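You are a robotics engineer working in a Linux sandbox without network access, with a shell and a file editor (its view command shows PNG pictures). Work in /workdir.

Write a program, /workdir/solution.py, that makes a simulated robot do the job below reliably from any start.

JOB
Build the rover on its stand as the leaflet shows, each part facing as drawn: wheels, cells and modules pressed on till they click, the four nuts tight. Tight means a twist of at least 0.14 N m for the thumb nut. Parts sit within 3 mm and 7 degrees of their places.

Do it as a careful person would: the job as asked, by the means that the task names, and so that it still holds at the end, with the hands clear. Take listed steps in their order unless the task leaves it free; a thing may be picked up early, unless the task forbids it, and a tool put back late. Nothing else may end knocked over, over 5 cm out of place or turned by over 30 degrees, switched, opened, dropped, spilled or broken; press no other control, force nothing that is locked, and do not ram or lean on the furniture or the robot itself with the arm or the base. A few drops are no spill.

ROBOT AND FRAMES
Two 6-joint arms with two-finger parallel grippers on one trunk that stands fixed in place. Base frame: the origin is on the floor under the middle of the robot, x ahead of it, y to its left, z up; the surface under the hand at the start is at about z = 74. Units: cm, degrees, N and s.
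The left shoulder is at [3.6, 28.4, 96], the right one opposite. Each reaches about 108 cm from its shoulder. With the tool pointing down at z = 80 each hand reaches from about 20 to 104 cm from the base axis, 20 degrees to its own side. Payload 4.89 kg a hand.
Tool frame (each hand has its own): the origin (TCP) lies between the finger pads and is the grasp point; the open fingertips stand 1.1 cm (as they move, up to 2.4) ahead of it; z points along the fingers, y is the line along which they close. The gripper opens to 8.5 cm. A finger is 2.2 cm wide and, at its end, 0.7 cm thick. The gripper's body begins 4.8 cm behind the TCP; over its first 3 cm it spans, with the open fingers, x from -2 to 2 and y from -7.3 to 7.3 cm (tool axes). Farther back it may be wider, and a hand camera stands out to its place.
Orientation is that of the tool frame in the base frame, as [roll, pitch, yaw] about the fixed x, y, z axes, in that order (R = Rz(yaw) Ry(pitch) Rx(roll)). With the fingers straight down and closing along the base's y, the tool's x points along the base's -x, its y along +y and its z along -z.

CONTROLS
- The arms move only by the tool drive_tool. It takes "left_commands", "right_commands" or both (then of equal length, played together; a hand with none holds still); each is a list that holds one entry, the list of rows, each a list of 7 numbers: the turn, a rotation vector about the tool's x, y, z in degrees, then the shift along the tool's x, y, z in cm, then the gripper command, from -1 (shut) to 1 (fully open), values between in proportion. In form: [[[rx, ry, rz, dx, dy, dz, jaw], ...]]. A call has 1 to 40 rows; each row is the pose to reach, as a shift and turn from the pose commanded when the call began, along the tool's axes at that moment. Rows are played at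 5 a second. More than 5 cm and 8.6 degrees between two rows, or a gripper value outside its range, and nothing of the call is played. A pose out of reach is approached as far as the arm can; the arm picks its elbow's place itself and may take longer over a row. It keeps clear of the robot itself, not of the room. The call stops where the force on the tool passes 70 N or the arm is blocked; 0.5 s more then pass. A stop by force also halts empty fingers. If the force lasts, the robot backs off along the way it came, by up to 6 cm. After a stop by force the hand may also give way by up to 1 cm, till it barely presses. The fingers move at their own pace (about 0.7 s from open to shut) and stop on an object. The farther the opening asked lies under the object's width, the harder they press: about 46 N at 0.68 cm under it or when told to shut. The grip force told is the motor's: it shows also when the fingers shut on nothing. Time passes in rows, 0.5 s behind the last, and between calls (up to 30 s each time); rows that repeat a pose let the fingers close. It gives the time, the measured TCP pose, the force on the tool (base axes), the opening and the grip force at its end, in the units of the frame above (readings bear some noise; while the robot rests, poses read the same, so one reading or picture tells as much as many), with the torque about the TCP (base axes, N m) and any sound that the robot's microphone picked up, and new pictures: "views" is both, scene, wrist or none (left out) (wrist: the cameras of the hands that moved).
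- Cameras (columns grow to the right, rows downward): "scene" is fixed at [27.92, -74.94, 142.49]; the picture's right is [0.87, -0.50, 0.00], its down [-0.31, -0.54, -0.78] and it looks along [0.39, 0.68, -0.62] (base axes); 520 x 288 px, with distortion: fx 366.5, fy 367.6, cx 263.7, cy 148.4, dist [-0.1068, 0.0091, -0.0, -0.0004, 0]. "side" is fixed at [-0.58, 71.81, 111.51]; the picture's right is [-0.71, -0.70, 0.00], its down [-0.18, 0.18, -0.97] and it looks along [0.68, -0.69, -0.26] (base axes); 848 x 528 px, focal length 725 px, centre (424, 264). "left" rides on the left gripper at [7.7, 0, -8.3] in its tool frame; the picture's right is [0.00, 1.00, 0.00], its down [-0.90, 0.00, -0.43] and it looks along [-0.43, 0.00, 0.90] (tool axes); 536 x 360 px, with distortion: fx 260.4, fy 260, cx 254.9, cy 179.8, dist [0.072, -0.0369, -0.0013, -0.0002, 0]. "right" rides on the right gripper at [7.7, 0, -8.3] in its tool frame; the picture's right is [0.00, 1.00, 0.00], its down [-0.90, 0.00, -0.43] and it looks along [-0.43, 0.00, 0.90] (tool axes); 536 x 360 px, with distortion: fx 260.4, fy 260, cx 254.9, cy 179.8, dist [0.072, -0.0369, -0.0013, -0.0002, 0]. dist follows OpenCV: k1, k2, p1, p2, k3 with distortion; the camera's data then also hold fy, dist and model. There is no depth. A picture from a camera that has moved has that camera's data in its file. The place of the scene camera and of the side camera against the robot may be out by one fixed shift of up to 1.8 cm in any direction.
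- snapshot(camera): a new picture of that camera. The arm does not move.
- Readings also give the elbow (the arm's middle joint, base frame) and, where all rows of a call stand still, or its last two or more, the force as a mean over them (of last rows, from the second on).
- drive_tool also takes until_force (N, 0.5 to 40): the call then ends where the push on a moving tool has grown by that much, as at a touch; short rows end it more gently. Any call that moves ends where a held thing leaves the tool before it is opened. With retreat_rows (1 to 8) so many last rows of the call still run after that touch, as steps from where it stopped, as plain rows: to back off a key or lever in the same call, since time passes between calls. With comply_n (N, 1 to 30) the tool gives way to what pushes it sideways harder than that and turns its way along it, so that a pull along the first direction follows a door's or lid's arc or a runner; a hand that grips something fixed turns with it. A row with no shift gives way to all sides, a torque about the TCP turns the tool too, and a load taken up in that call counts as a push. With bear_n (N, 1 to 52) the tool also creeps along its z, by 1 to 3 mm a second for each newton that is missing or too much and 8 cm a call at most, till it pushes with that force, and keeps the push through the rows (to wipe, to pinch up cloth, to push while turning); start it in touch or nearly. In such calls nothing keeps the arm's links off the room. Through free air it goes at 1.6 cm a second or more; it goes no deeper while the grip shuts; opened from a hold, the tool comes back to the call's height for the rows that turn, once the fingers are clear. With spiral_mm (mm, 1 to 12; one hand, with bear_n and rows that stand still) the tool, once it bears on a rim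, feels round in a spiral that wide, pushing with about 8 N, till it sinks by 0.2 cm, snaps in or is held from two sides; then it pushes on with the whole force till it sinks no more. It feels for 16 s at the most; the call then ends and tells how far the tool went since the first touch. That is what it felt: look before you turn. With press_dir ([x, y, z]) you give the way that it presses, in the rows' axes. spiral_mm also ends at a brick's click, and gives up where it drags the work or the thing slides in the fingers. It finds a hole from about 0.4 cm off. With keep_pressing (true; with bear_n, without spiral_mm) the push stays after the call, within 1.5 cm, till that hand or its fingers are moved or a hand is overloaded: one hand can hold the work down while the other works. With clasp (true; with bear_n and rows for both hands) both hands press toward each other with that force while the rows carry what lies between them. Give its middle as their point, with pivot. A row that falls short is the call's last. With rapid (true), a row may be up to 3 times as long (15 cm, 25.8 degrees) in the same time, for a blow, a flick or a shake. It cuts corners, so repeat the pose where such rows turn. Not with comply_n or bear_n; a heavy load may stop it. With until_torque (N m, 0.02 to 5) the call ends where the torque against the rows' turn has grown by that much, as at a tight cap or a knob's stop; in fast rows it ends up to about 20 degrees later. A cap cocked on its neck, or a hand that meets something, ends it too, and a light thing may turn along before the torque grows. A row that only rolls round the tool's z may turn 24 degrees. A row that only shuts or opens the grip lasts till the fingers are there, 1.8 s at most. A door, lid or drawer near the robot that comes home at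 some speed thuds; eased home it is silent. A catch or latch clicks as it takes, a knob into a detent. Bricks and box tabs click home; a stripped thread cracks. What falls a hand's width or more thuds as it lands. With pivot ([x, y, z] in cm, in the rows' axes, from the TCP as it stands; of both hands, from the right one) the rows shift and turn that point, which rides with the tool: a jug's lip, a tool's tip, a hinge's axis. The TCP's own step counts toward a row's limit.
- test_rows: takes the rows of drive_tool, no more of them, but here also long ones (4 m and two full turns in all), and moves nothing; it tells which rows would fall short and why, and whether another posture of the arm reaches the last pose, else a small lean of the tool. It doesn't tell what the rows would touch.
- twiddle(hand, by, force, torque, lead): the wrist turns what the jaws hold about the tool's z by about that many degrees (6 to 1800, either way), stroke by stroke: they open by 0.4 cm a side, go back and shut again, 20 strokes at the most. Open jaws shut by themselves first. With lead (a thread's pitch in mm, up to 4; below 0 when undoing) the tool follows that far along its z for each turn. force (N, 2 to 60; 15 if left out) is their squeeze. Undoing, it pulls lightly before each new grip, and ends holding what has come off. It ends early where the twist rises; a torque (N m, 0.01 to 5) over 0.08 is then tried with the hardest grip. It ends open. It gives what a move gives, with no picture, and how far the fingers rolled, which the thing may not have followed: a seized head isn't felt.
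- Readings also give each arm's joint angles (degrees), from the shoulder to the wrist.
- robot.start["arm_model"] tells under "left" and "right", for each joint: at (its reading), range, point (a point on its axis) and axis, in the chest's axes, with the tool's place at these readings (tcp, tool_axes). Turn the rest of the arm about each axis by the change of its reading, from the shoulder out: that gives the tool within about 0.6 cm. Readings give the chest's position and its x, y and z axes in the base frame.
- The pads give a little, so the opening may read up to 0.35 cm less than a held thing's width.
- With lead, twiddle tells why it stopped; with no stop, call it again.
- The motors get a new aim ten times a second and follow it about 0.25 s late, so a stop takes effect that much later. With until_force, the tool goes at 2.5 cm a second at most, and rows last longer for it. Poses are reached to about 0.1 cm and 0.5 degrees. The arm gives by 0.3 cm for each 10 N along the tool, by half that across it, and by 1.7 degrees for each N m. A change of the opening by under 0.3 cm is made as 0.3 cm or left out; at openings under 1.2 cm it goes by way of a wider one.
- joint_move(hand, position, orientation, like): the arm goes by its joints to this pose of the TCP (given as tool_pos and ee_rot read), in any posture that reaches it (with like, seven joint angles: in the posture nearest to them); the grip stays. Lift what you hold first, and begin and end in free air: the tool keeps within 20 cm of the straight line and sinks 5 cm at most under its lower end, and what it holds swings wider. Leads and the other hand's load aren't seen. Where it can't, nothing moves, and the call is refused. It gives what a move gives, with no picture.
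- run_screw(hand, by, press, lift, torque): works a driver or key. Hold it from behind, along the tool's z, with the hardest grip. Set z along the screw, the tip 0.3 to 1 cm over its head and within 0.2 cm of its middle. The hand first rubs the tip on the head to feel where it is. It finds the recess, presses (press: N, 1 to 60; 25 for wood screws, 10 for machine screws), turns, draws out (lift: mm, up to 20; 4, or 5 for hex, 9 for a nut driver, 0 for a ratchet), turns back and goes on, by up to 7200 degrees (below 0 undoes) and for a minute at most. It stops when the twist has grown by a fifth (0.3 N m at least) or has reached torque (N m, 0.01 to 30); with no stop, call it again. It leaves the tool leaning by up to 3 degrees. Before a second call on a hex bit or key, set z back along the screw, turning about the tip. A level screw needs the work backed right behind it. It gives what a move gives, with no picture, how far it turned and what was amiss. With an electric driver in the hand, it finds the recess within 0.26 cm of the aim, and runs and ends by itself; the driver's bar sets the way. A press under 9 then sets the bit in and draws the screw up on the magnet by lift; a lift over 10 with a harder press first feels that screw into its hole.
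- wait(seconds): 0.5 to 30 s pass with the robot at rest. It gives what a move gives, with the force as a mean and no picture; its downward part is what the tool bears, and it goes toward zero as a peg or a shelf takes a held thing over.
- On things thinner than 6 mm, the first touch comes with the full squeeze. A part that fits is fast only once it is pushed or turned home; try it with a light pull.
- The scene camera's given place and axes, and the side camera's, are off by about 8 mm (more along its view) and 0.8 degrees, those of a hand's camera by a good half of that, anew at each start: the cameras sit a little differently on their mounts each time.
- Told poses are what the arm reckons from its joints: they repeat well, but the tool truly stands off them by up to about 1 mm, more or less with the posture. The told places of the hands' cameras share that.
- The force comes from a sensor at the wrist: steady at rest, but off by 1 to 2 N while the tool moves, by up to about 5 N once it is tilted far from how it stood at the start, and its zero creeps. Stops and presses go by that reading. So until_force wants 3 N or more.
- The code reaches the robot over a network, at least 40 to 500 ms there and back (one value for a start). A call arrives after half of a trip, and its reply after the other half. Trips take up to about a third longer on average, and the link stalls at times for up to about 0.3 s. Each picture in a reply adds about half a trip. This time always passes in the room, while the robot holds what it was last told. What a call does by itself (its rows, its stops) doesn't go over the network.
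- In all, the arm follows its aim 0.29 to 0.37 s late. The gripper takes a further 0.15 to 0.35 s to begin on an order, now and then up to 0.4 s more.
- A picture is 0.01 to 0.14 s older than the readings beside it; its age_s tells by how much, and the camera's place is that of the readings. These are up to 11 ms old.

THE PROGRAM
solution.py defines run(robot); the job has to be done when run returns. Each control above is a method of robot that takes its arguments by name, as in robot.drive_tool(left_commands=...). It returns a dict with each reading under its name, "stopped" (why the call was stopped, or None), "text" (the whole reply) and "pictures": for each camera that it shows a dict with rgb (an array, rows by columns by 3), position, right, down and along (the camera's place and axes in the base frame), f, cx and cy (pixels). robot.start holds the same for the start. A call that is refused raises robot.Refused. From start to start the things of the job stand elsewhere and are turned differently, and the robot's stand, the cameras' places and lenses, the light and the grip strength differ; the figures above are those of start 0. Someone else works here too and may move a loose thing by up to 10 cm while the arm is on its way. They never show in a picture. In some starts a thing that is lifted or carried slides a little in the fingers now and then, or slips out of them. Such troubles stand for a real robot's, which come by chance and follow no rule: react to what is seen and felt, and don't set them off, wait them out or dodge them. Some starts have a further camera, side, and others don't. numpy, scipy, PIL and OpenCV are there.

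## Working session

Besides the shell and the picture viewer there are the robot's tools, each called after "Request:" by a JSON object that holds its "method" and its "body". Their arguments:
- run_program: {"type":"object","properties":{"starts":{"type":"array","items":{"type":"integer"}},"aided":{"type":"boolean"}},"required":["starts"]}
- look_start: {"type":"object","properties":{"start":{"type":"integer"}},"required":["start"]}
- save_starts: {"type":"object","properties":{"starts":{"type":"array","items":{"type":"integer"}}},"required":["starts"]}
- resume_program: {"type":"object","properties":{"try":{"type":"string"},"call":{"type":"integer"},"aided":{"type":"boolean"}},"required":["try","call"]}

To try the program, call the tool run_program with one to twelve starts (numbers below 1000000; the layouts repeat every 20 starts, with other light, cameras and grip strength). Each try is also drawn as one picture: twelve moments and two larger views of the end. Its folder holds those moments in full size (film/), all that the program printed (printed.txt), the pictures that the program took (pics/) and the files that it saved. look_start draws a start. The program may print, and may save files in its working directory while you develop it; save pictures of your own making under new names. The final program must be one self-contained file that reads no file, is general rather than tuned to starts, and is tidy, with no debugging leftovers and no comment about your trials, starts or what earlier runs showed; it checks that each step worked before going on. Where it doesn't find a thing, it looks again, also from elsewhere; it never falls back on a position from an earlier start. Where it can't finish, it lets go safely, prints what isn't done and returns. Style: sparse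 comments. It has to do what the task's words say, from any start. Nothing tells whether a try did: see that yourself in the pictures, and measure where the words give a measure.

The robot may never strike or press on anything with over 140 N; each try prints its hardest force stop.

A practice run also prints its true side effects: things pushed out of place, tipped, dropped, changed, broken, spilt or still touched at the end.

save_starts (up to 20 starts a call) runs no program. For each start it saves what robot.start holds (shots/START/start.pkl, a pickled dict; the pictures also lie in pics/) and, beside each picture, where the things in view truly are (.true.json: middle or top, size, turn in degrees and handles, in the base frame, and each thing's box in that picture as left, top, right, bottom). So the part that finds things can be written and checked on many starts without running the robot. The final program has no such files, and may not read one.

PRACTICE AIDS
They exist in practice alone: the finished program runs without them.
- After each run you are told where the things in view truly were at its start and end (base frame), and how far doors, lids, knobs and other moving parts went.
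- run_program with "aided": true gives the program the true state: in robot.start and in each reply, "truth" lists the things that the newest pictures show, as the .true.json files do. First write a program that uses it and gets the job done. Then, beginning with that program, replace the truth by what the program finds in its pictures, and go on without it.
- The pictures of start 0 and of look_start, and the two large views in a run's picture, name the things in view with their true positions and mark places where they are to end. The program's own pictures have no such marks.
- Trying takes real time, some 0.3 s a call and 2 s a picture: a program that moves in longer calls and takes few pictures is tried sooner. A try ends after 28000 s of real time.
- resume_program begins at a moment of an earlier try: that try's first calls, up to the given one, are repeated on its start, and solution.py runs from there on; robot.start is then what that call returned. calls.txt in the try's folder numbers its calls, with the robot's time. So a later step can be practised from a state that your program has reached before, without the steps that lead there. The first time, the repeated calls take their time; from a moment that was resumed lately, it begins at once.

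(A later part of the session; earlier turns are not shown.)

```bash
cd /workdir; cat src/j_build.py
```

```text
# ---------------------------------------------------------------- building

TWIST = 0.2
THREAD = 0.58
OFFSETS = 0.14 * np.array([(0, 0), (1, 0), (-1, 0), (0, 1), (0, -1), (2, 0), (-2, 0), (1, 1), (-1, -1), (1, -1), (-1, 1)])
SWEEPS = ((((0, 8), (-12, 14), (-12, 38), (10, 38), (10, 18)), 0), (((0, 0), (-10, 25), (8, 25), (0, 45)), 60))


class Hold:
    """A part in a hand; its pose is in the tool's frame."""

    def __init__(self, bench, hand, part, width):
        self.bench, self.hand, self.kind, self.width = bench, hand, part.kind, width
        self.origin, self.grasp = Place(part.kind, part.pose), hand.pose
        axis, _, middle, _ = min(self.kind.grips, key=lambda grip: abs(grip[1] - width))
        held = inverse(hand.pose) @ part.pose
        same = max(self.kind.same, key=lambda same: abs((held @ same)[1, :3] @ axis))
        closing = (held @ same)[:3, :3] @ axis
        squared = swing(closing, Y * np.sign(closing[1])) @ moved(held, (0, 0, 0))
        squared = moved(squared, apply(held @ same, middle) * (1, 0, 1) - apply(squared @ same, middle))
        view = hand.look()
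        self.first, self.support = self.measure(view, squared)
        self.pose = self.start = self.measure(view, squared, (0.3, 1, 0.3), (0.05, 0.02, 0.03), 0.015)[0]

    def measure(self, view, pose, degrees=(0.3, 4, 0.3), cm=(0.2, 0.02, 0.2), sizing=0.0):
        belief = stiffness(degrees, cm, view.tool[:3, :3])
        found, support = fit(self.kind.shape, view.tool @ pose, [view], self.bench.scenery(), belief, ROUGH[2:] + FINE, sizing=sizing)
        return inverse(view.tool) @ found, support

    def review(self, view, touched):
        """Follows the part if it has slid in the fingers, or was turned by a touch."""
        downs = [unit(-tool[2, :3] * (1, 0, 1)) for tool in (self.grasp, view.tool)]
        fits = [self.measure(view, shift(slide * down) @ self.first) for slide in (0.35, 0.7, 1.05) for down in downs]
        found, support = max([self.measure(view, self.first)] + [(pose, 0.6 * support) for pose, support in fits], key=lambda fit: fit[1])
        before, after = (apply(pose, self.kind.middle) for pose in (self.first, found))
        aside = np.linalg.norm(np.cross(after - before, unit(before - CAMERA[:3, 3])))
        log('review', dtw(self.first, found), 'aside %.3f' % aside, round(support, 2), round(self.support, 2))
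        if touched and gap(self.first, found)[1] > 7:
            self.pose = found @ inverse(self.first) @ self.start
        elif aside > 0.17:
            self.pose = shift(after - before) @ self.start

    @property
    def skin(self):
        return apply(self.pose, self.kind.skin)

    @property
    def lasts(self):
        return self.hand.opening > self.width - 0.6 and self.hand.read('grip_force') > 10


class Builder(Worker):
    def __init__(self, robot):
        super().__init__(robot)
        self.hold, self.done, self.doubted = None, [], []
        self.lost, self.given_up = None, 0

    def build(self):
        self.settle_in()
        for stage in STAGES:
            self.complete(stage)

    def complete(self, stage):
        """Puts in the parts of one stage of the leaflet, with new grips and new tries as needed."""
        setbacks = 0
        for _ in range(90):
            steps = [step for step in stage if step not in self.done]
            if not steps:
                return
            try:
                self.advance(steps)
            except Setback as setback:
                print(f'{stage[0].kind.name}: {setback}')
                log('SETBACK', setback)
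                self.let_go()
                setbacks += 4 if 'in sight' in str(setback) else 1
                if setbacks > 8 + 2 * len(stage):
                    break
        raise Setback(f'the {stage[0].kind.name} could not be put in')

    def look_for_missing(self):
        """Looks where a part was lost, then all over the table, till all are accounted for."""
        bench, lost, self.lost = self.bench, self.lost, None
        if lost is not None and bench.missing():
            bench.update(self.look_round(lost))
        for places, heading in SWEEPS:
            if bench.missing():
                bench.update(self.sweep(places, heading))
        log('LOOKED; missing', [k.name for k in KINDS.values() if bench.wanted(k)])

    def advance(self, steps):
        """One look or one carry toward doing one of the steps."""
        bench = self.bench
        if bench.missing() > self.given_up or not any(part.kind is steps[0].kind for part in bench.loose):
            self.look_for_missing()
        self.given_up = bench.missing()
        for other in hemmed_in(bench, self.hands):
            part, hop = plan(bench, [other], None, self.hands)
            log('hemmed in', other.kind.name, show(other.pose), part)
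            if hop.hand:
                self.carry(part, hop)
                return
            if self.loosen(part):
                return
        step, parts = self.choose(steps)
        seat = step.seat(bench)
        part, hop = plan(bench, parts, seat, self.hands)
        if hop.hand:
            if self.carry(part, hop) and hop.target.place is seat:
                self.confirm(hop.hand, step)
        elif not self.loosen(part):
            bench.loose.remove(part)
            self.lost = part.middle
            raise Setback('no grip is free')

    def loosen(self, part):
        """One look or one push toward freeing a part that can't be gripped; returns False if no push would help."""
        bench, push = self.bench, shove(self.bench, part, self.hands)
        hand = push.hand
        log('shove', part.kind.name, show(part.pose), *((hand.name, round(push.cost, 2), show(push.start), '->', show(push.end)) if hand else ()))
        if hand is None:
            return False
        if hand not in part.views:
            self.inspect(hand, part, lean_and_heading(push.start)[1])
            return True
        bench.failed.append(push.start)
        self.travel(hand, shift(0, 0, 4) @ push.start, jaw=SHUT)
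        bench.loose.remove(part)
        self.lost = part.middle
        if hand.go(push.start, step=0.5, until_force=5):
            raise Setback('the fingers met something')
        hand.go(push.end, step=0.3, until_force=8)
        self.lost = self.lost + (hand.pose - push.start)[:3, 3]
        back = shift(0.4 * unit((push.start - push.end)[:3, 3])) @ hand.aim
        hand.go(back, shift(0, 0, 4) @ back, step=0.75)
        return True

    def choose(self, steps):
        """The handiest step, and the loose parts that would do for it, the handiest first."""
        bench, kind = self.bench, steps[0].kind
        parts = [part for part in bench.loose if part.kind is kind]
        if not parts:
            raise Setback('none is in sight')
        if len(steps) == 1:
            return steps[0], parts
        sources = [Stop(Place(kind, part.pose), Room(bench, [part]), self.hands) for part in parts]
        targets = [Stop(step.seat(bench), Room(bench, parts), self.hands) for step in steps]
        distances = np.array([[gap(part.pose, target.place.pose)[0] for part in parts] for target in targets])
        efforts = np.array([[min(best_hop(source, target).cost, 9) - 0.5 * bool(part.views) for part, source in zip(parts, sources)]
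                            for target in targets]) + 0.005 * distances - 9 * (distances < 1.5)
        best = efforts.min(1).argmin()
        return steps[best], [parts[i] for i in efforts[best].argsort()]

    def carry(self, part, hop):
        """Takes the part along the hop, if that hand has had a close look at it; else it looks, and returns False."""
        place = hop.target.place
        log('plan', part.kind.name, show(part.pose), hop.hand.name, round(hop.cost, 2), show(hop.start), '->', show(hop.end), 'seat' if place.host else 'layover')
        if hop.hand not in part.views:
            self.inspect(hop.hand, part, lean_and_heading(hop.start)[1])
            return False
        self.pick(part, hop)
        try:
            if not (place.host and np.all(np.less(place.misfit(part.pose), (place.depth + 0.1, 12)))):
                hop.hand.go(shift(3 * way_out(hop.start)) @ hop.hand.aim, step=0.75)
                self.bring(place, hop.end)
            if place.overhangs:
                self.hold_down(hop.hand)
            self.put(place, hop.end)
        except Setback:
            if self.hold and self.hold.lasts:
                self.bench.failed.append(hop.end)
                raise
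            # A part that only has to lie there may have slipped into its place.
            if place.fastening or not place.host or not self.hold or gap(hop.hand.pose, hop.end)[0] > place.depth + 2:
                raise
            self.let_go()
        return True

    def inspect(self, hand, part, heading):
        """Decides anew from close pictures how the part lies."""
        bench = self.bench
        views = self.close_look(hand, part, heading)
        bench.loose.remove(part)
        known = list(bench.loose)
        bench.update(views, [part])
        for found in bench.loose:
            distance = np.linalg.norm(found.middle - part.middle)
            if found not in known and found.kind is part.kind and distance < 2.5:
                if found.kind.name == 'wheel':
                    views = self.find_hub(hand, found, views)
                bench.level(found, views)
                found.pose, found.views = found.kind.squared(found.pose), {**(part.views if distance < 0.5 else {}), hand: views}
                log('inspected', found.kind.name, dtw(part.pose, found.pose), show(found.pose), np.round(found.rate, 2))
                return
        self.lost = part.middle
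        raise Setback(f'the {part.kind.name} is not where it was')

    def pick(self, part, hop):
        bench, hand, up = self.bench, hop.hand, way_out(hop.start)
        play = next((play for play in (1.4, 1.0, 0.7) if hop.source.room.clearance(hop.start, hop.width + play, hop.width) > 0.15), PLAY)
        views, planned = part.views[hand], part.pose
        for other in bench.loose:
            other.views = {}
        bench.failed.append(hop.start)
        self.travel(hand, shift(4.5 * up) @ hop.start, jaw=hop.width + play)
        view = hand.look()
        if not bench.shows(part, [view]):
            bench.failed.pop()
            bench.update([view])
            self.lost = part.middle
            raise Setback(f'the {part.kind.name} is not where it was')
        bench.level(part, views + [view])
        log('regrasp fit', dtw(planned, part.pose))
        grasp = part.pose @ inverse(planned) @ hop.start
        if hand.go(shift(2.5 * up) @ grasp, grasp, step=0.5, until_force=5) and gap(hand.pose, grasp)[0] > 0.5:
            raise Setback('the fingers met something')
        log('at grasp', dtw(grasp, hand.pose))
        if abs(hand.grip(0) - hop.width + 0.1) > 0.35:
            raise Setback('the grip missed')
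        slide = hop.source.passage(hop.start, hop.width, hop.source.room)[1]
        log('slide', slide)
        if slide.any() and hand.go(shift(slide) @ hand.aim, step=0.3, until_force=6):
            raise Setback('it is stuck')
        part.pose = shift(slide) @ part.pose
        bench.failed.pop()
        bench.loose.remove(part)
        self.hold = Hold(bench, hand, part, hop.width)
        log('hold', show(self.hold.pose), 'pre', dtw(inverse(hand.pose) @ part.pose, self.hold.pose), 'free', dtw(self.hold.pose, self.hold.first), round(self.hold.support, 2))

    def bring(self, place, planned):
        """Takes what is held to just outside the place."""
        hold = self.hold
        end = place.nearest(planned @ hold.pose) @ inverse(hold.pose)
        self.travel(hold.hand, shift(place.out * (place.depth + HOVER)) @ end, load=hold.skin)

    def hold_down(self, presser):
        """Rests the other hand on the deck, so that a push beyond the stand's end doesn't tip the rover."""
        hand = next(hand for hand in self.hands if hand is not presser)
        pose = brace(self.bench, hand, presser)
        log('brace', None if pose is None else show(pose))
        if pose is None:
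            return
        try:
            self.move(hand, shift(0, 0, 1.5) @ pose, jaw=SHUT)
            hand.go(shift(0, 0, -0.6) @ pose, step=0.2, until_force=4)
            hand.push(shift(0, 0, -0.12) @ hand.aim)
        except Setback:
            self.park_other(presser)

    def put(self, place, planned):
        """Sets what is held in the place, trying a little aside if it won't go in, and lets go."""
        hold, hand = self.hold, self.hold.hand
        goal = place.nearest(planned @ hold.pose)
        across = unit(np.cross(place.out, goal[:3, 3] - apply(planned, CAMERA[:3, 3])))
        for offset in OFFSETS @ (np.cross(across, place.out), across):
            view, hand.tare = hand.look(), hand.read('force')
            hold.review(view, offset.any())
            if place.host:
                move = self.bench.realign(place.host, [view], [hold.kind.shape.at(view.tool @ hold.pose)])
                goal, planned = move @ goal, move @ planned
            end = shift(offset) @ goal @ inverse(hold.pose)
            if self.enter(hand, place, end):
                break
            log('MISS', offset)
            hand.go(shift(place.out * (place.depth + HOVER)) @ end, step=0.4)
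        else:
            raise Setback('it does not go in')
        if place.fastening == 'thread':
            self.screw(hand, shift(offset) @ planned)
        else:
            hand.ease(place.out)
        if not place.host:
            pose = hand.pose @ hold.pose
            self.bench.loose.append(Part(hold.kind, pose if place.depth else self.bench.ground.settle(hold.kind, pose[None])[0]))
        self.hold = None
        hand.grip(hold.width + (1.4 if place.fastening == 'thread' else PLAY))
        hand.go(shift(4.5 * way_out(hand.aim)) @ hand.aim, step=0.75)

    @staticmethod
    def enter(hand, place, end):
        """One try to push the part home, or a nut onto its thread; returns whether it got there."""
        out, clicks, hand.clicked = place.out, place.fastening == 'click', False

        def short():
            log('    left %.2f F %.1f' % ((hand.pose - end)[:3, 3] @ out, hand.force @ out), dtw(end, hand.pose), hand.clicked)
            return (hand.pose - end)[:3, 3] @ out

        if short() > place.depth + 0.4:
            if not hand.go(shift(out * (place.depth + 0.3)) @ end, step=0.3, until_force=7):
                hand.push(shift(out * max(place.depth - 0.3, -0.1)) @ end, until_force=15 if place.depth else 7)
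            if not place.depth:
                return True
            if not clicks and short() > 0.2 and hand.force @ out > 4:
                return False
        if place.fastening == 'thread':
            hand.push(shift(out * min(short(), THREAD - 0.15)) @ end)
            return True
        if place.depth > 1 and hand.force @ out < 4:
            hand.push(shift(out * 0.4) @ end, step=0.25, until_force=8)
        for _ in range(16):
            left, force = short(), hand.force @ out
            if hand.clicked if clicks else left < 0.12:
                return True
            if left < (-0.25 if place.kind.name in SLOTS else -1):
                raise Setback('the rover gives way')
            if force > (50 if left < place.catch else 11):
                break
            hand.push(shift(-out * (0.5 if left < place.catch else np.clip(left + 0.05, 0.2, 0.45) if force < 4 else 0.25)) @ hand.aim)
        return not clicks and short() < 0.2

    def screw(self, hand, end):
        """Runs the nut down till it is tight."""
        level, width = moved(end, (*end[:2, 3], hand.pose[2, 3])), self.hold.width
        if np.any(np.greater(gap(hand.pose, level), (0.12, 2))) or hand.pose[2, 3] > end[2, 3] + THREAD + 0.15:
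            hand.grip(width + 0.8)
            hand.go(shift(0, 0, THREAD) @ end, step=0.3)
        self.hold = None
        for _ in range(5):
            stopped = hand.call('twiddle', hand=hand.name, by=1500, force=20, torque=TWIST, lead=1.0) or ''
            hand.forget_aim()
            hand.jaw = max(hand.opening, width + 0.8)
            log('twiddle', dtw(end, hand.pose))
            if 'torque asked' in stopped:
                return
            if 'nothing' in stopped:
                break
        self.lost = end[:3, 3]
        raise Setback('it does not get tight')

    def confirm(self, hand, step):
        """Checks in close pictures that the part sits in its place."""
        bench, seat = self.bench, step.seat(self.bench)
        part = Part(seat.kind, seat.pose)
        bench.built.append(part)
        try:
            views = self.close_look(hand, part, lean_and_heading(hand.aim)[1])
        finally:
            bench.built.remove(part)
        bench.realign(bench.built[0], views, [part.shape])
        seat = step.seat(bench)
        part.pose, support = fit(part.kind.shape, seat.pose, views, bench.scenery(), stiffness(5, 0.3), ROUGH[1:] + FINE, sizing=0.01)
        log('CHECK', seat.kind.name, dtw(seat.pose, part.pose), np.round(seat.misfit(part.pose), 2), round(support, 2), bench.shows(part, views))
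        if support < (0.2 if bench.shows(part, views) else 0.3):
            bench.update(views)
            self.lost = seat.middle
            raise Setback('it is not in its place')
        if np.any(np.greater(seat.misfit(part.pose), (0.45, 10) if seat.fastening or step in self.doubted else (0.25, 6))):
            self.doubted.append(step)
            part.stays_free = True
            bench.loose.append(part)
            raise Setback('it does not sit right')
        part.pose = seat.pose
        if any(later.host is part.kind for later in ORDER):
            part.pose = fit(part.kind.shape, seat.pose, views, bench.scenery(), stiffness((0.1, 0.1, 1), (0.1, 0.1, 0.03)), sizing=0.005)[0]
        bench.built.append(part)
        bench.ground = bench.survey_ground()
        self.done.append(step)

    def let_go(self):
        """Puts back what is still held, and takes the hands out of the work."""
        hold = self.hold
        if hold:
            self.lost = hold.hand.pose[:3, 3]
        if hold and hold.lasts:
            with contextlib.suppress(Setback):
                self.bring(hold.origin, hold.grasp)
                self.put(hold.origin, hold.grasp)
        if self.hold and hold.lasts:
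            with contextlib.suppress(Setback):
                hold.hand.go(moved(hold.hand.aim, (*hold.hand.aim[:2, 3], TABLE)), step=0.4, until_force=4)
        self.hold = None
        for hand in self.hands:
            with contextlib.suppress(Setback):
                if hand.jaw == 0:
                    hand.grip(hand.opening + 1)
                lifted = shift(4.5 * way_out(hand.aim)) @ hand.aim
                if hand.pose[2, 3] < TABLE + 13 and (hand.pose[2, 3] < TABLE + 5 or self.roomier(lifted, hand)):
                    hand.go(lifted, step=0.75)

    def roomier(self, pose, hand):
        room = Room(self.bench)
        return room.clearance(pose, hand.opening) >= min(room.clearance(hand.aim, hand.opening), 0.3)

    def withdraw(self):
        self.let_go()
        for hand in self.hands if self.bench else ():
            with contextlib.suppress(Setback):
                self.move(hand, hand.park)
                self.move(hand, moved(DOWN, (50, 26 * hand.side, 108)))


def run(robot):
    builder = Builder(robot)
    try:
        builder.build()
        print('The rover is built.')
    except Setback as setback:
        print(f'Stopped: {setback}. Not in place:', ', '.join(step.kind.name for step in ORDER if step not in builder.done))
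    finally:
        builder.withdraw()
```

```bash
cd /workdir; for s in 60 61 62 63 64 65 66 67 68 69 70 71; do echo == $s; grep -h "CHECK" runs/026_start$s/log.txt | tail -22 | cut -c1-110 | awk '{printf "%s | ", $0} END {print ""}' | cut -c1-1500; done 2>&1 | head -60
```

```text
== 60
[65 228s] CHECK motor d[-0.006 -0.004  0.022] r[ 0.67 -0.18  0.34] [0.02 0.77] 0.54 True | [88 261s] CHECK motor d[-0.029 -0.014  0.035] r[-0.1   0.07 -0.  ] [0.05 0.12] 0.52 True | [115 299s] CHECK wheel d[-0.021 -0.049  0.036] r[2.87 0.15 0.29] [0.06 2.89] 0.4 True | [142 338s] CHECK wheel d[0.005 0.135 0.151] r[-2.35 -0.01  0.06] [0.2  2.35] 0.41 True | [166 385s] CHECK cell d[-0.017 -0.054  0.149] r[-1.73  0.19 -0.26] [0.16 1.75] 0.55 True | [190 434s] CHECK cell d[-0.02   0.038  0.195] r[ 1.33  0.08 -0.19] [0.2  1.35] 0.5 True | [213 498s] CHECK spacer d[-0.022 -0.057  0.104] r[ 0.32 -0.32 -0.  ] [0.12 0.46] 0.6 True | [237 577s] CHECK spacer d[ 0.041 -0.002  0.053] r[ 0.08 -0.11  0.  ] [0.07 0.14] 0.55 True | [261 688s] CHECK spacer d[0.026 0.01  0.082] r[ 0.5  -0.34  0.  ] [0.09 0.6 ] 0.51 False | [284 732s] CHECK spacer d[ 0.008 -0.018  0.016] r[ 0.06 -1.06  0.  ] [0.03 1.07] 0.51 True | [309 790s] CHECK deck d[-0.048 -0.048 -0.006] r[ 0.02 -0.04  0.04] [0.07 0.06] 0.52 True | [334 1283s] CHECK nut d[0.05  0.016 0.009] r[-0.85 -2.84  0.01] [0.05 2.97] 0.59 True | [364 1559s] CHECK nut d[ 0.047  0.039 -0.025] r[-0.5  -3.1   0.01] [0.07 3.14] 0.61 True | [394 1877s] CHECK nut d[ 0.012 -0.003 -0.026] r[ 0.36 -1.11 -0.01] [0.03 1.17] 0.53 True | [419 2245s] CHECK nut d[ 0.01  -0.014  0.011] r[ 0.02 -1.33 -0.05] [0.02 1.33] 0.55 True | [442 2298s] CHECK board d[-0.011 -0.02   0.075] r[ 0.03  0.14 -0.13] [0.08 0.19] 0.54 True | [620 2641s] CHECK driver d[0.121 0.032 0.104] 
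== 61
[65 245s] CHECK motor d[-0.006 -0.03   0.087] r[ 0.19 -0.43 -0.34] [0.09 0.58] 0.48 True | [88 275s] CHECK motor d[-0.046  0.006  0.074] r[ 0.74 -0.31  0.01] [0.09 0.8 ] 0.47 True | [241 593s] CHECK wheel d[ 0.019 -0.053  0.037] r[3.12 0.01 0.62] [0.07 3.18] 0.38 True | [268 644s] CHECK wheel d[0.017 0.096 0.015] r[-2.24 -0.02 -0.18] [0.1  2.25] 0.46 True | [292 696s] CHECK cell d[-0.011 -0.047  0.101] r[-1.21 -0.12 -0.79] [0.11 1.45] 0.58 True | [315 734s] CHECK cell d[-0.025  0.043  0.263] r[1.46 0.42 0.53] [0.27 1.56] 0.47 True | [338 814s] CHECK spacer d[-0.005 -0.048  0.083] r[ 0.41 -0.53  0.01] [0.1  0.68] 0.54 True | [362 878s] CHECK spacer d[ 0.005  0.064 -0.017] r[-0.22  0.64 -0.01] [0.07 0.68] 0.51 False | [390 962s] CHECK spacer d[-0.017  0.033  0.055] r[ 0.53 -0.51 -0.  ] [0.07 0.74] 0.51 False | [413 1005s] CHECK spacer d[0.002 0.014 0.09 ] r[-0.   -0.83  0.  ] [0.09 0.83] 0.51 False | [437 1045s] CHECK deck d[-0.007  0.024 -0.056] r[ 0.03 -0.09 -0.15] [0.06 0.18] 0.49 True | [468 1506s] CHECK nut d[ 0.021 -0.009 -0.013] r[-1.49 -4.52 -0.  ] [0.03 4.76] 0.57 True | [493 1827s] CHECK nut d[-0.059 -0.012  0.062] r[-0.13 -0.13 -0.04] [0.09 0.18] 0.54 True | [517 2170s] CHECK nut d[-0.004 -0.026 -0.059] r[-0.68 -0.82 -0.05] [0.06 1.07] 0.54 True | [541 2463s] CHECK nut d[-0.043 -0.009 -0.007] r[ 0.6  -0.29  0.02] [0.04 0.66] 0.57 True | [565 2534s] CHECK board d[ 0.019 -0.012  0.119] r[ 0.32  1.87 -0.51] [0.12 1.96] 0.51 True | [623 2671s] CHECK driver d[0.088 0.001 
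== 62
[72 260s] CHECK motor d[-0.015  0.036 -0.007] r[ 0.45 -0.3   0.37] [0.04 0.66] 0.53 True | [104 310s] CHECK motor d[-0.038  0.018  0.051] r[0.16 0.09 0.2 ] [0.07 0.28] 0.56 True | [149 415s] CHECK wheel d[ 0.013 -0.071 -0.012] r[ 2.91 -0.06  0.31] [0.07 2.93] 0.43 True | [187 475s] CHECK wheel d[-0.001  0.088  0.015] r[-2.07  0.04  0.04] [0.09 2.07] 0.45 True | [212 515s] CHECK cell d[-0.018  0.044  0.255] r[1.08 0.08 0.02] [0.26 1.08] 0.61 True | [237 558s] CHECK cell d[0.008 0.041 0.163] r[1.99 0.17 0.34] [0.17 2.02] 0.54 True | [260 690s] CHECK spacer d[ 0.001 -0.039  0.052] r[ 0.37 -0.02  0.02] [0.06 0.38] 0.59 True | [284 777s] CHECK spacer d[0.005 0.013 0.058] r[-0.41  0.06  0.01] [0.06 0.42] 0.56 False | [308 850s] CHECK spacer d[-0.029 -0.007  0.073] r[ 0.22 -0.57  0.  ] [0.08 0.61] 0.63 False | [332 903s] CHECK spacer d[0.014 0.039 0.061] r[-0.26 -0.27  0.01] [0.07 0.38] 0.56 False | [355 951s] CHECK deck d[-0.012  0.03  -0.02 ] r[ 0.07 -0.08 -0.03] [0.04 0.11] 0.45 True | [379 1427s] CHECK nut d[-0.009  0.009  0.072] r[-0.77 -1.8   0.  ] [0.07 1.95] 0.53 True | [403 1725s] CHECK nut d[-0.017  0.05   0.015] r[ 0.77 -1.15 -0.  ] [0.05 1.38] 0.64 True | [428 2075s] CHECK nut d[ 0.032 -0.005 -0.014] r[-1.03 -3.83 -0.01] [0.04 3.97] 0.59 True | [453 2392s] CHECK nut d[-0.037 -0.028  0.046] r[-0.6  -0.07  0.01] [0.07 0.61] 0.6 True | [478 2456s] CHECK board d[ 0.006 -0.034  0.059] r[ 0.25 -0.11  0.18] [0.07 0.32] 0.61 True | [538 2602s] CHECK driver d[-0.003  0.019  0.148
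== 63
[65 254s] CHECK motor d[-0.017  0.008 -0.011] r[ 1.01 -0.6   0.1 ] [0.02 1.18] 0.54 True | [88 288s] CHECK motor d[-0.021 -0.029  0.052] r[ 0.1  -0.05 -0.21] [0.06 0.23] 0.57 True | [125 352s] CHECK wheel d[ 0.007 -0.071  0.008] r[ 2.96 -0.07  0.23] [0.07 2.97] 0.45 True | [161 431s] CHECK wheel d[0.005 0.061 0.049] r[-1.83 -0.03 -0.01] [0.08 1.83] 0.47 True | [185 472s] CHECK cell d[-0.009  0.027  0.168] r[1.59 0.43 0.49] [0.17 1.67] 0.56 True | [208 509s] CHECK cell d[-0.014  0.03   0.22 ] r[2.4  0.06 0.77] [0.22 2.52] 0.59 True | [232 647s] CHECK spacer d[-0.009  0.019  0.026] r[-0.12  0.18  0.  ] [0.03 0.22] 0.54 False | [256 780s] CHECK spacer d[ 0.039 -0.027  0.031] r[-0.17  0.26 -0.01] [0.06 0.31] 0.66 False | [279 872s] CHECK spacer d[ 0.029 -0.002  0.014] r[-0.18 -0.09 -0.01] [0.03 0.2 ] 0.56 False | [302 934s] CHECK spacer d[-0.003 -0.027  0.059] r[-0.08 -0.57 -0.  ] [0.06 0.57] 0.55 False | [326 993s] CHECK deck d[-0.011  0.019  0.015] r[ 0.12 -0.02  0.08] [0.03 0.15] 0.48 True | [355 1460s] CHECK nut d[ 0.096 -0.022 -0.01 ] r[-1.61 -3.05 -0.01] [0.1  3.45] 0.56 True | [379 1762s] CHECK nut d[ 0.097 -0.03  -0.006] r[-0.11 -1.62 -0.01] [0.1  1.62] 0.52 True | [404 2099s] CHECK nut d[-0.001 -0.04  -0.027] r[-0.15  2.29 -0.06] [0.05 2.3 ] 0.55 True | [429 2431s] CHECK nut d[ 0.057 -0.011 -0.056] r[ 0.51 -0.03  0.01] [0.08 0.51] 0.59 True | [452 2491s] CHECK board d[-0.003 -0.019 -0.006] r[-0.31 -0.75 -0.49] [0.02 0.95] 0.55 True | [510 2659s] CHECK driver d[ 0.061 -0.
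== 64
[82 291s] CHECK motor d[-0.001 -0.008  0.023] r[ 0.41 -0.24  0.18] [0.02 0.51] 0.54 True | [105 319s] CHECK motor d[-0.039  0.012  0.044] r[-0.04 -0.16  0.27] [0.06 0.32] 0.58 True | [158 436s] CHECK wheel d[-0.002  0.071  0.053] r[-2.01  0.09 -0.05] [0.09 2.01] 0.47 True | [211 519s] CHECK wheel d[-0.017 -0.071  0.037] r[ 2.43 -0.04  0.04] [0.08 2.43] 0.43 True | [235 560s] CHECK cell d[-0.024  0.03   0.22 ] r[1.11 0.07 0.56] [0.22 1.24] 0.58 True | [258 599s] CHECK cell d[0.003 0.025 0.206] r[1.72 0.3  0.07] [0.21 1.72] 0.54 True | [310 731s] CHECK spacer d[0.009 0.051 0.009] r[-0.19  0.17  0.01] [0.05 0.26] 0.57 False | [334 813s] CHECK spacer d[-0.004 -0.018  0.058] r[0.12 0.01 0.01] [0.06 0.12] 0.6 False | [357 872s] CHECK spacer d[-0.012 -0.005  0.035] r[ 0.46 -0.31  0.  ] [0.04 0.56] 0.56 False | [381 920s] CHECK spacer d[ 0.028 -0.024  0.028] r[-0.16 -0.78  0.01] [0.05 0.8 ] 0.53 False | [404 967s] CHECK deck d[ 0.     0.033 -0.047] r[-0.04 -0.06 -0.13] [0.06 0.15] 0.49 True | [429 1388s] CHECK nut d[ 0.007  0.057 -0.034] r[-0.3  -2.49 -0.02] [0.07 2.51] 0.59 True | [459 1698s] CHECK nut d[-0.02   0.019  0.005] r[ 0.98 -2.23  0.02] [0.03 2.43] 0.55 True | [489 2064s] CHECK nut d[ 0.045  0.024 -0.078] r[-0.89 -1.22 -0.  ] [0.09 1.51] 0.48 True | [519 2392s] CHECK nut d[-0.017 -0.03   0.025] r[-0.54  0.51 -0.  ] [0.04 0.74] 0.57 True | [543 2449s] CHECK board d[-0.014 -0.006  0.145] r[-0.25 -0.01 -0.01] [0.15 0.25] 0.57 True | [601 2580s] CHECK driver d[ 0.052 -0.008  0
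== 65
[104 273s] CHECK motor d[-0.032  0.013  0.036] r[0.2  0.01 0.14] [0.05 0.25] 0.49 True | [127 307s] CHECK motor d[-0.06   0.001  0.059] r[ 0.01 -0.03  0.22] [0.08 0.22] 0.5 True | [155 363s] CHECK wheel d[0.007 0.068 0.002] r[-2.08 -0.4   0.03] [0.07 2.08] 0.41 True | [188 421s] CHECK wheel d[ 0.02  -0.08   0.001] r[ 2.61  0.12 -0.03] [0.08 2.61] 0.39 True | [212 459s] CHECK cell d[-0.04  -0.045  0.157] r[-1.52 -0.23 -0.05] [0.17 1.53] 0.46 True | [237 501s] CHECK cell d[-0.005 -0.033  0.194] r[-0.5   0.03  0.14] [0.2  0.52] 0.42 True | [271 659s] CHECK spacer d[-0.089 -0.036  0.14 ] r[ 0.73  0.06 -0.01] [0.17 0.73] 0.48 True | [294 733s] CHECK spacer d[-0.022 -0.033  0.121] r[ 0.16 -0.07  0.01] [0.13 0.18] 0.41 True | [317 805s] CHECK spacer d[-0.01   0.027 -0.021] r[ 0.44 -0.76  0.01] [0.04 0.88] 0.41 False | [340 861s] CHECK spacer d[ 0.008 -0.007  0.051] r[ 0.22 -1.1   0.01] [0.05 1.13] 0.37 False | [387 961s] CHECK deck d[ 0.018  0.057 -0.015] r[ 0.17 -0.05 -0.08] [0.06 0.19] 0.36 True | [411 1446s] CHECK nut d[-0.014  0.048 -0.009] r[ 1.49  2.14 -0.04] [0.05 2.61] 0.58 True | [441 1773s] CHECK nut d[-0.045  0.081  0.001] r[ 2.49  1.46 -0.  ] [0.09 2.88] 0.5 True | [465 2119s] CHECK nut d[ 0.121  0.07  -0.111] r[ 2.33 -2.43  0.01] [0.18 3.37] 0.48 True | [489 2444s] CHECK nut d[-0.073 -0.015 -0.024] r[ 0.55  3.32 -0.09] [0.08 3.36] 0.51 True | [513 2519s] CHECK board d[-0.009  0.005  0.097] r[ 0.26 -0.49 -0.23] [0.1 0.6] 0.52 True | [572 2672s] CHECK driver d[0.103 0.005
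== 66
[83 263s] CHECK motor d[-0.037 -0.012  0.032] r[-0.14 -0.21 -0.34] [0.05 0.42] 0.52 True | [107 294s] CHECK motor d[-0.008  0.012  0.021] r[ 0.51 -0.72 -0.26] [0.03 0.92] 0.59 True | [135 344s] CHECK wheel d[-0.033 -0.075  0.023] r[ 2.73 -0.05  0.18] [0.08 2.74] 0.44 True | [181 436s] CHECK wheel d[ 0.032  0.09  -0.007] r[-2.45 -0.17 -0.16] [0.1  2.46] 0.49 True | [204 467s] CHECK cell d[-0.003  0.023  0.215] r[0.92 0.04 0.23] [0.22 0.95] 0.59 True | [228 502s] CHECK cell d[-0.004 -0.049  0.12 ] r[-0.95 -0.   -0.34] [0.13 1.01] 0.62 True | [251 593s] CHECK spacer d[-0.012 -0.015 -0.006] r[ 0.08 -0.18 -0.01] [0.02 0.19] 0.62 True | [274 699s] CHECK spacer d[-0.002  0.02   0.034] r[ 0.09  0.02 -0.  ] [0.04 0.09] 0.57 True | [297 769s] CHECK spacer d[ 0.048 -0.023  0.023] r[ 0.13 -0.45 -0.  ] [0.06 0.47] 0.59 False | [320 820s] CHECK spacer d[0.059 0.026 0.055] r[ 0.11 -0.48 -0.01] [0.08 0.49] 0.58 False | [345 873s] CHECK deck d[-0.018  0.122  0.011] r[-0.   -0.14  0.09] [0.12 0.16] 0.49 True | [369 1303s] CHECK nut d[ 0.041  0.15  -0.023] r[ 1.57 -1.95  0.05] [0.16 2.5 ] 0.5 True | [393 1569s] CHECK nut d[ 0.005  0.097 -0.008] r[ 2.58 -1.43  0.  ] [0.1  2.95] 0.48 True | [418 1891s] CHECK nut d[ 0.002  0.034 -0.059] r[ 0.   -1.14  0.03] [0.07 1.14] 0.54 True | [443 2233s] CHECK nut d[ 0.007  0.093 -0.004] r[ 0.96 -2.51 -0.  ] [0.09 2.69] 0.59 True | [468 2303s] CHECK board d[ 0.007 -0.013  0.066] r[ 0.25 -0.38 -0.17] [0.07 0.48] 0.39 True | [511 2401s] CHECK driver d[0.016 0.0
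== 67
[64 233s] CHECK motor d[ 0.002 -0.004  0.009] r[-2.14 -0.75 -0.25] [0.01 2.28] 0.44 True | [88 263s] CHECK motor d[ 0.013  0.024 -0.015] r[ 0.85 -0.13  0.06] [0.03 0.86] 0.54 True | [288 690s] CHECK wheel d[ 0.016  0.072 -0.014] r[-2.14  0.   -0.03] [0.07 2.14] 0.44 True | [336 778s] CHECK wheel d[ 0.006 -0.099  0.018] r[1.97 0.02 0.01] [0.1  1.97] 0.44 True | [360 824s] CHECK cell d[-0.006  0.027  0.114] r[0.65 0.09 0.35] [0.12 0.74] 0.57 True | [384 869s] CHECK cell d[0.015 0.022 0.138] r[ 1.57 -0.01 -0.16] [0.14 1.58] 0.51 True | [408 938s] CHECK spacer d[-0.012 -0.02   0.05 ] r[ 0.36 -0.04  0.01] [0.06 0.37] 0.62 False | [432 1000s] CHECK spacer d[0.009 0.005 0.064] r[-0.35  0.37  0.02] [0.06 0.51] 0.5 True | [456 1057s] CHECK spacer d[ 0.062 -0.014 -0.043] r[ 0.24 -0.31  0.  ] [0.08 0.39] 0.51 False | [479 1099s] CHECK spacer d[ 0.025  0.053 -0.009] r[ 0.14 -0.41 -0.  ] [0.06 0.43] 0.5 True | [503 1146s] CHECK deck d[ 0.053 -0.007  0.004] r[-0.17  0.11 -0.16] [0.05 0.26] 0.44 True | [533 1573s] CHECK nut d[ 0.037  0.022 -0.011] r[ 1.99 -2.71  0.02] [0.04 3.36] 0.56 True | [569 1917s] CHECK nut d[ 0.033 -0.034 -0.072] r[-0.5  -2.36  0.03] [0.09 2.41] 0.55 True | [594 2222s] CHECK nut d[ 0.045  0.011 -0.049] r[ 1.47 -1.8   0.01] [0.07 2.33] 0.62 True | [619 2546s] CHECK nut d[ 0.013 -0.058 -0.021] r[-0.34 -0.78  0.04] [0.06 0.85] 0.55 True | [645 2634s] CHECK board d[0.011 0.058 0.068] r[0.51 0.41 0.44] [0.09 0.79] 0.48 True | [703 2772s] CHECK driver d[ 0.027 -0.005  0.14
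== 68
[65 224s] CHECK motor d[-0.04  -0.019  0.039] r[ 0.5  -0.19  0.03] [0.06 0.54] 0.52 True | [89 259s] CHECK motor d[-0.013  0.008  0.034] r[ 0.18 -0.04 -0.23] [0.04 0.29] 0.55 True | [143 352s] CHECK wheel d[0.045 0.07  0.065] r[-2.31  0.03  0.02] [0.11 2.31] 0.48 True | [177 417s] CHECK wheel d[ 0.024 -0.069 -0.006] r[ 2.6  -0.02  0.03] [0.07 2.6 ] 0.4 True | [200 456s] CHECK cell d[-0.005  0.045  0.21 ] r[1.76 0.03 0.54] [0.21 1.84] 0.6 True | [224 493s] CHECK cell d[-0.016  0.052  0.261] r[ 1.95 -0.03  0.13] [0.27 1.96] 0.53 True | [248 584s] CHECK spacer d[-0.042 -0.056  0.117] r[ 0.1  -0.21  0.04] [0.14 0.24] 0.55 False | [271 694s] CHECK spacer d[0.004 0.018 0.113] r[-0.07  0.17  0.02] [0.11 0.18] 0.48 True | [294 759s] CHECK spacer d[-0.028  0.006  0.087] r[ 0.37 -0.78  0.01] [0.09 0.87] 0.49 False | [323 822s] CHECK spacer d[-0.01  -0.02   0.124] r[-0.19 -0.78  0.01] [0.13 0.8 ] 0.43 False | [347 874s] CHECK deck d[-0.014  0.055 -0.026] r[ 0.02 -0.12  0.07] [0.06 0.14] 0.5 True | [371 1363s] CHECK nut d[-0.052  0.005 -0.037] r[-2.09  0.54 -0.01] [0.06 2.16] 0.53 True | [395 1651s] CHECK nut d[-0.047  0.007  0.026] r[-1.63 -0.16 -0.02] [0.05 1.64] 0.48 True | [419 1987s] CHECK nut d[-0.046 -0.028 -0.007] r[-2.09  1.34  0.03] [0.05 2.48] 0.54 True | [443 2304s] CHECK nut d[-0.025  0.029  0.024] r[ 1.52 -1.22 -0.02] [0.05 1.95] 0.49 True | [467 2370s] CHECK board d[0.015 0.032 0.01 ] r[ 0.1  -0.43 -0.2 ] [0.04 0.49] 0.54 True | [508 2462s] CHECK driver d[ 0.061 -0.008  0.
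== 69
[65 230s] CHECK motor d[-0.04  -0.041  0.041] r[-0.28  0.2  -0.28] [0.07 0.44] 0.46 True | [89 261s] CHECK motor d[-0.055 -0.015  0.036] r[ 0.19  0.18 -0.16] [0.07 0.3 ] 0.55 True | [117 301s] CHECK wheel d[-0.023 -0.043  0.023] r[ 3.19 -0.03  0.4 ] [0.05 3.21] 0.35 True | [152 362s] CHECK wheel d[ 0.034  0.089 -0.046] r[-2.21  0.04 -0.1 ] [0.11 2.21] 0.49 True | [176 408s] CHECK cell d[-0.004  0.054  0.214] r[ 0.55 -0.02 -0.23] [0.22 0.6 ] 0.55 True | [209 455s] CHECK cell d[ 0.032 -0.041  0.202] r[-1.08  0.   -0.58] [0.21 1.23] 0.5 True | [232 539s] CHECK spacer d[-0.039  0.004  0.188] r[ 0.5  -0.42  0.01] [0.19 0.65] 0.55 False | [256 670s] CHECK spacer d[ 0.017  0.012 -0.009] r[-0.41  0.26  0.  ] [0.02 0.49] 0.62 False | [280 758s] CHECK spacer d[ 0.051 -0.027  0.007] r[ 0.53 -0.21  0.  ] [0.06 0.57] 0.49 False | [303 815s] CHECK spacer d[0.035 0.036 0.037] r[-0.48 -1.11 -0.  ] [0.06 1.21] 0.38 False | [327 865s] CHECK deck d[ 0.081 -0.025 -0.023] r[-0.14 -0.07  0.04] [0.09 0.16] 0.54 True | [352 1320s] CHECK nut d[-0.028 -0.026 -0.06 ] r[-1.21  0.72  0.05] [0.07 1.41] 0.6 True | [376 1605s] CHECK nut d[-0.002 -0.011 -0.059] r[ 0.16  0.4  -0.01] [0.06 0.43] 0.52 True | [400 1942s] CHECK nut d[ 0.012 -0.063 -0.048] r[-0.95 -0.07  0.01] [0.08 0.95] 0.57 True | [424 2276s] CHECK nut d[ 0.01  -0.079 -0.018] r[-0.44 -1.36  0.01] [0.08 1.43] 0.53 True | [448 2335s] CHECK board d[-0.006  0.046  0.055] r[-0.1  -0.32  0.22] [0.07 0.4 ] 0.48 True | [508 2457s] CHECK driver d[-0.012
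== 70
[65 244s] CHECK motor d[ 0.015 -0.021  0.026] r[ 0.32 -0.16 -0.  ] [0.04 0.35] 0.54 True | [88 275s] CHECK motor d[-0.016  0.012  0.024] r[ 1.23 -0.49  0.  ] [0.03 1.32] 0.53 True | [126 398s] CHECK wheel d[-0.035 -0.083  0.036] r[ 2.18 -0.02  0.05] [0.1  2.18] 0.46 True | [154 443s] CHECK wheel d[0.014 0.091 0.045] r[-1.82 -0.07  0.12] [0.1  1.83] 0.46 True | [178 481s] CHECK cell d[-0.008  0.038  0.138] r[ 0.81 -0.05  0.5 ] [0.14 0.96] 0.64 True | [202 518s] CHECK cell d[-0.006  0.04   0.163] r[1.08 0.14 0.63] [0.17 1.25] 0.56 True | [226 646s] CHECK spacer d[ 0.004 -0.028  0.104] r[ 0.17 -0.11  0.02] [0.11 0.2 ] 0.62 False | [249 724s] CHECK spacer d[-0.033 -0.013  0.043] r[0.27 0.23 0.01] [0.06 0.35] 0.59 True | [272 793s] CHECK spacer d[ 0.019 -0.035  0.057] r[ 0.2  -0.45 -0.  ] [0.07 0.5 ] 0.55 False | [295 845s] CHECK spacer d[0.002 0.025 0.094] r[ 0.04 -0.52  0.  ] [0.1  0.52] 0.57 False | [360 965s] CHECK deck d[0.016 0.029 0.034] r[-0.09  0.08  0.4 ] [0.05 0.41] 0.53 True | [385 1438s] CHECK nut d[ 0.058 -0.012 -0.047] r[ 0.25 -0.91  0.  ] [0.08 0.94] 0.56 True | [415 1745s] CHECK nut d[ 0.067  0.    -0.053] r[-1.43 -2.12 -0.  ] [0.09 2.56] 0.58 True | [444 2099s] CHECK nut d[ 0.037 -0.063  0.002] r[-0.59 -2.06  0.01] [0.07 2.14] 0.6 True | [469 2435s] CHECK nut d[ 0.059 -0.004 -0.113] r[ 0.55 -2.23 -0.  ] [0.13 2.3 ] 0.62 True | [494 2506s] CHECK board d[ 0.005  0.049 -0.007] r[ 0.48 -0.32 -0.01] [0.05 0.58] 0.53 True | [554 2656s] CHECK driver d[-0.028  0.071  0.0
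== 71
[65 235s] CHECK motor d[-0.004  0.029  0.025] r[ 0.22 -0.12  0.15] [0.04 0.29] 0.56 True | [88 263s] CHECK motor d[0.003 0.004 0.055] r[ 0.02 -0.43  0.1 ] [0.06 0.44] 0.56 True | [142 398s] CHECK wheel d[ 0.048 -0.133  0.061] r[ 2.19  0.12 -0.12] [0.15 2.19] 0.43 True | [170 435s] CHECK wheel d[0.001 0.086 0.023] r[-2.38 -0.15 -0.12] [0.09 2.38] 0.46 True | [193 469s] CHECK cell d[-0.015 -0.052  0.131] r[-1.04  0.   -0.36] [0.14 1.1 ] 0.63 True | [217 507s] CHECK cell d[-0.005  0.039  0.169] r[1.24 0.09 0.66] [0.17 1.4 ] 0.58 True | [241 611s] CHECK spacer d[-0.029 -0.04   0.009] r[ 0.16 -0.05  0.  ] [0.05 0.16] 0.67 False | [265 695s] CHECK spacer d[ 0.031  0.048 -0.005] r[-0.07  0.06  0.01] [0.06 0.09] 0.58 False | [289 769s] CHECK spacer d[0.045 0.007 0.045] r[ 0.14 -0.17 -0.  ] [0.06 0.22] 0.56 False | [312 821s] CHECK spacer d[0.041 0.015 0.017] r[-0.15 -0.53  0.  ] [0.05 0.55] 0.56 False | [336 871s] CHECK deck d[-0.012 -0.094 -0.031] r[-0.15  0.01  0.04] [0.1  0.16] 0.55 True | [361 1330s] CHECK nut d[ 0.014 -0.074  0.002] r[-0.43 -0.03  0.01] [0.08 0.43] 0.58 True | [385 1626s] CHECK nut d[ 0.046 -0.027 -0.01 ] r[ 0.19 -2.54 -0.  ] [0.05 2.55] 0.54 True | [409 1983s] CHECK nut d[ 0.032 -0.032  0.061] r[ 0.84 -1.95 -0.  ] [0.08 2.12] 0.53 True | [433 2315s] CHECK nut d[ 0.028 -0.044  0.002] r[-0.69 -2.05 -0.01] [0.05 2.16] 0.6 True | [458 2386s] CHECK board d[ 0.019 -0.002  0.023] r[-0.    0.03 -0.31] [0.03 0.31] 0.56 True | [499 2478s] CHECK driver d[ 0.064 -0.015  0.
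```

```bash
cd /workdir; for s in 60 61 62 63 64 65 66 67 68 69 70 71; do echo == $s; grep -h "CHECK \(driver\|sonar\|radio\)" runs/026_start$s/log.txt | cut -c1-110; done; ls runs/026_start60 | grep -v "^v[0-9]" | grep -v ^state
```

```text
== 60
[620 2641s] CHECK driver d[0.121 0.032 0.104] r[ 0.17  0.69 -0.28] [0.16 0.76] 0.53 True
[670 3103s] CHECK sonar d[0.004 0.019 0.022] r[-0.36 -0.64 -0.22] [0.03 0.77] 0.5 True
[712 3199s] CHECK radio d[-0.002 -0.001 -0.058] r[0.44 0.4  1.46] [0.06 1.58] 0.45 True
== 61
[623 2671s] CHECK driver d[0.088 0.001 0.177] r[ 1.62 -2.4   0.84] [0.2  3.02] 0.46 True
[681 3076s] CHECK sonar d[-0.014 -0.009 -0.033] r[-0.69 -0.45  0.01] [0.04 0.83] 0.45 True
[738 3184s] CHECK radio d[ 0.017  0.017 -0.004] r[0.85 0.15 0.6 ] [0.02 1.05] 0.46 True
== 62
[538 2602s] CHECK driver d[-0.003  0.019  0.148] r[-1.64  1.46  0.3 ] [0.15 2.21] 0.44 True
[608 3054s] CHECK sonar d[ 0.001 -0.024  0.055] r[-0.22 -0.45  0.28] [0.06 0.58] 0.44 True
[650 3159s] CHECK radio d[0.008 0.014 0.005] r[ 0.59 -0.14  0.23] [0.02 0.65] 0.49 True
== 63
[510 2659s] CHECK driver d[ 0.061 -0.014  0.066] r[ 0.09  0.5  -0.1 ] [0.09 0.51] 0.5 True
[577 3166s] CHECK sonar d[-0.034 -0.008  0.031] r[ 0.02 -0.63 -0.18] [0.05 0.65] 0.43 True
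[620 3280s] CHECK radio d[-0.003  0.021 -0.043] r[ 0.52 -0.28  0.22] [0.05 0.63] 0.52 True
== 64
[601 2580s] CHECK driver d[ 0.052 -0.008  0.117] r[ 0.51 -0.87  0.09] [0.13 1.02] 0.52 True
[650 2965s] CHECK sonar d[-0.012 -0.022  0.043] r[ 0.21 -0.54 -0.28] [0.05 0.65] 0.46 True
[690 3052s] CHECK radio d[ 0.003  0.001 -0.049] r[ 0.27 -0.31 -0.3 ] [0.05 0.51] 0.5 True
== 65
[572 2672s] CHECK driver d[0.103 0.005 0.109] r[ 1.3  -0.59  0.29] [0.15 1.46] 0.46 True
[621 3110s] CHECK sonar d[-0.035 -0.006 -0.001] r[-0.89 -0.38  0.61] [0.04 1.14] 0.37 True
[664 3221s] CHECK radio d[-0.014  0.009 -0.002] r[ 0.72 -1.06  0.18] [0.02 1.3 ] 0.42 True
== 66
[511 2401s] CHECK driver d[0.016 0.089 0.079] r[0.8  1.01 0.29] [0.12 1.32] 0.38 True
[560 2811s] CHECK sonar d[0.001 0.003 0.015] r[-0.45 -1.05  0.01] [0.02 1.14] 0.43 True
[600 2900s] CHECK radio d[ 0.011 -0.02  -0.019] r[ 0.25 -0.67 -0.26] [0.03 0.76] 0.44 True
== 67
[703 2772s] CHECK driver d[ 0.027 -0.005  0.14 ] r[ 1.01 -1.69  0.19] [0.14 1.98] 0.5 True
[770 3153s] CHECK sonar d[-0.038  0.016  0.022] r[-1.27 -0.02 -0.06] [0.05 1.27] 0.39 True
[811 3248s] CHECK radio d[-0.02   0.026  0.017] r[ 0.22 -0.09  0.26] [0.04 0.35] 0.44 True
== 68
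[508 2462s] CHECK driver d[ 0.061 -0.008  0.18 ] r[ 1.42 -1.15  0.25] [0.19 1.84] 0.44 True
[575 2906s] CHECK sonar d[-0.022 -0.045 -0.051] r[-0.24 -1.2  -0.24] [0.07 1.24] 0.4 True
[617 3014s] CHECK radio d[ 0.016 -0.01  -0.045] r[ 0.02 -0.82  0.01] [0.05 0.82] 0.42 True
== 69
[508 2457s] CHECK driver d[-0.012  0.054  0.145] r[0.84 0.89 0.63] [0.16 1.37] 0.43 True
[574 2955s] CHECK sonar d[0.006 0.    0.004] r[-0.88 -0.49 -0.34] [0.01 1.07] 0.44 True
[615 3045s] CHECK radio d[-0.016  0.017 -0.056] r[0.12 0.53 0.74] [0.06 0.92] 0.49 True
== 70
[554 2656s] CHECK driver d[-0.028  0.071  0.07 ] r[-0.05  0.41  0.67] [0.1  0.79] 0.46 True
[628 3094s] CHECK sonar d[ 0.007  0.011 -0.021] r[-0.46  2.65  0.31] [0.03 2.7 ] 0.47 True
[670 3187s] CHECK radio d[-0.011  0.021 -0.001] r[ 0.38 -0.51  0.36] [0.02 0.73] 0.52 True
== 71
[499 2478s] CHECK driver d[ 0.064 -0.015  0.11 ] r[0.38 0.45 0.05] [0.13 0.59] 0.51 True
[567 2949s] CHECK sonar d[-0.047  0.021 -0.071] r[-0.26  0.22  0.11] [0.09 0.36] 0.46 True
[609 3046s] CHECK radio d[ 0.004  0.022 -0.066] r[ 0.21 -0.15 -0.12] [0.07 0.29] 0.5 True
calls.txt
film
film.png
log.txt
pics
printed.txt
solution.py
```

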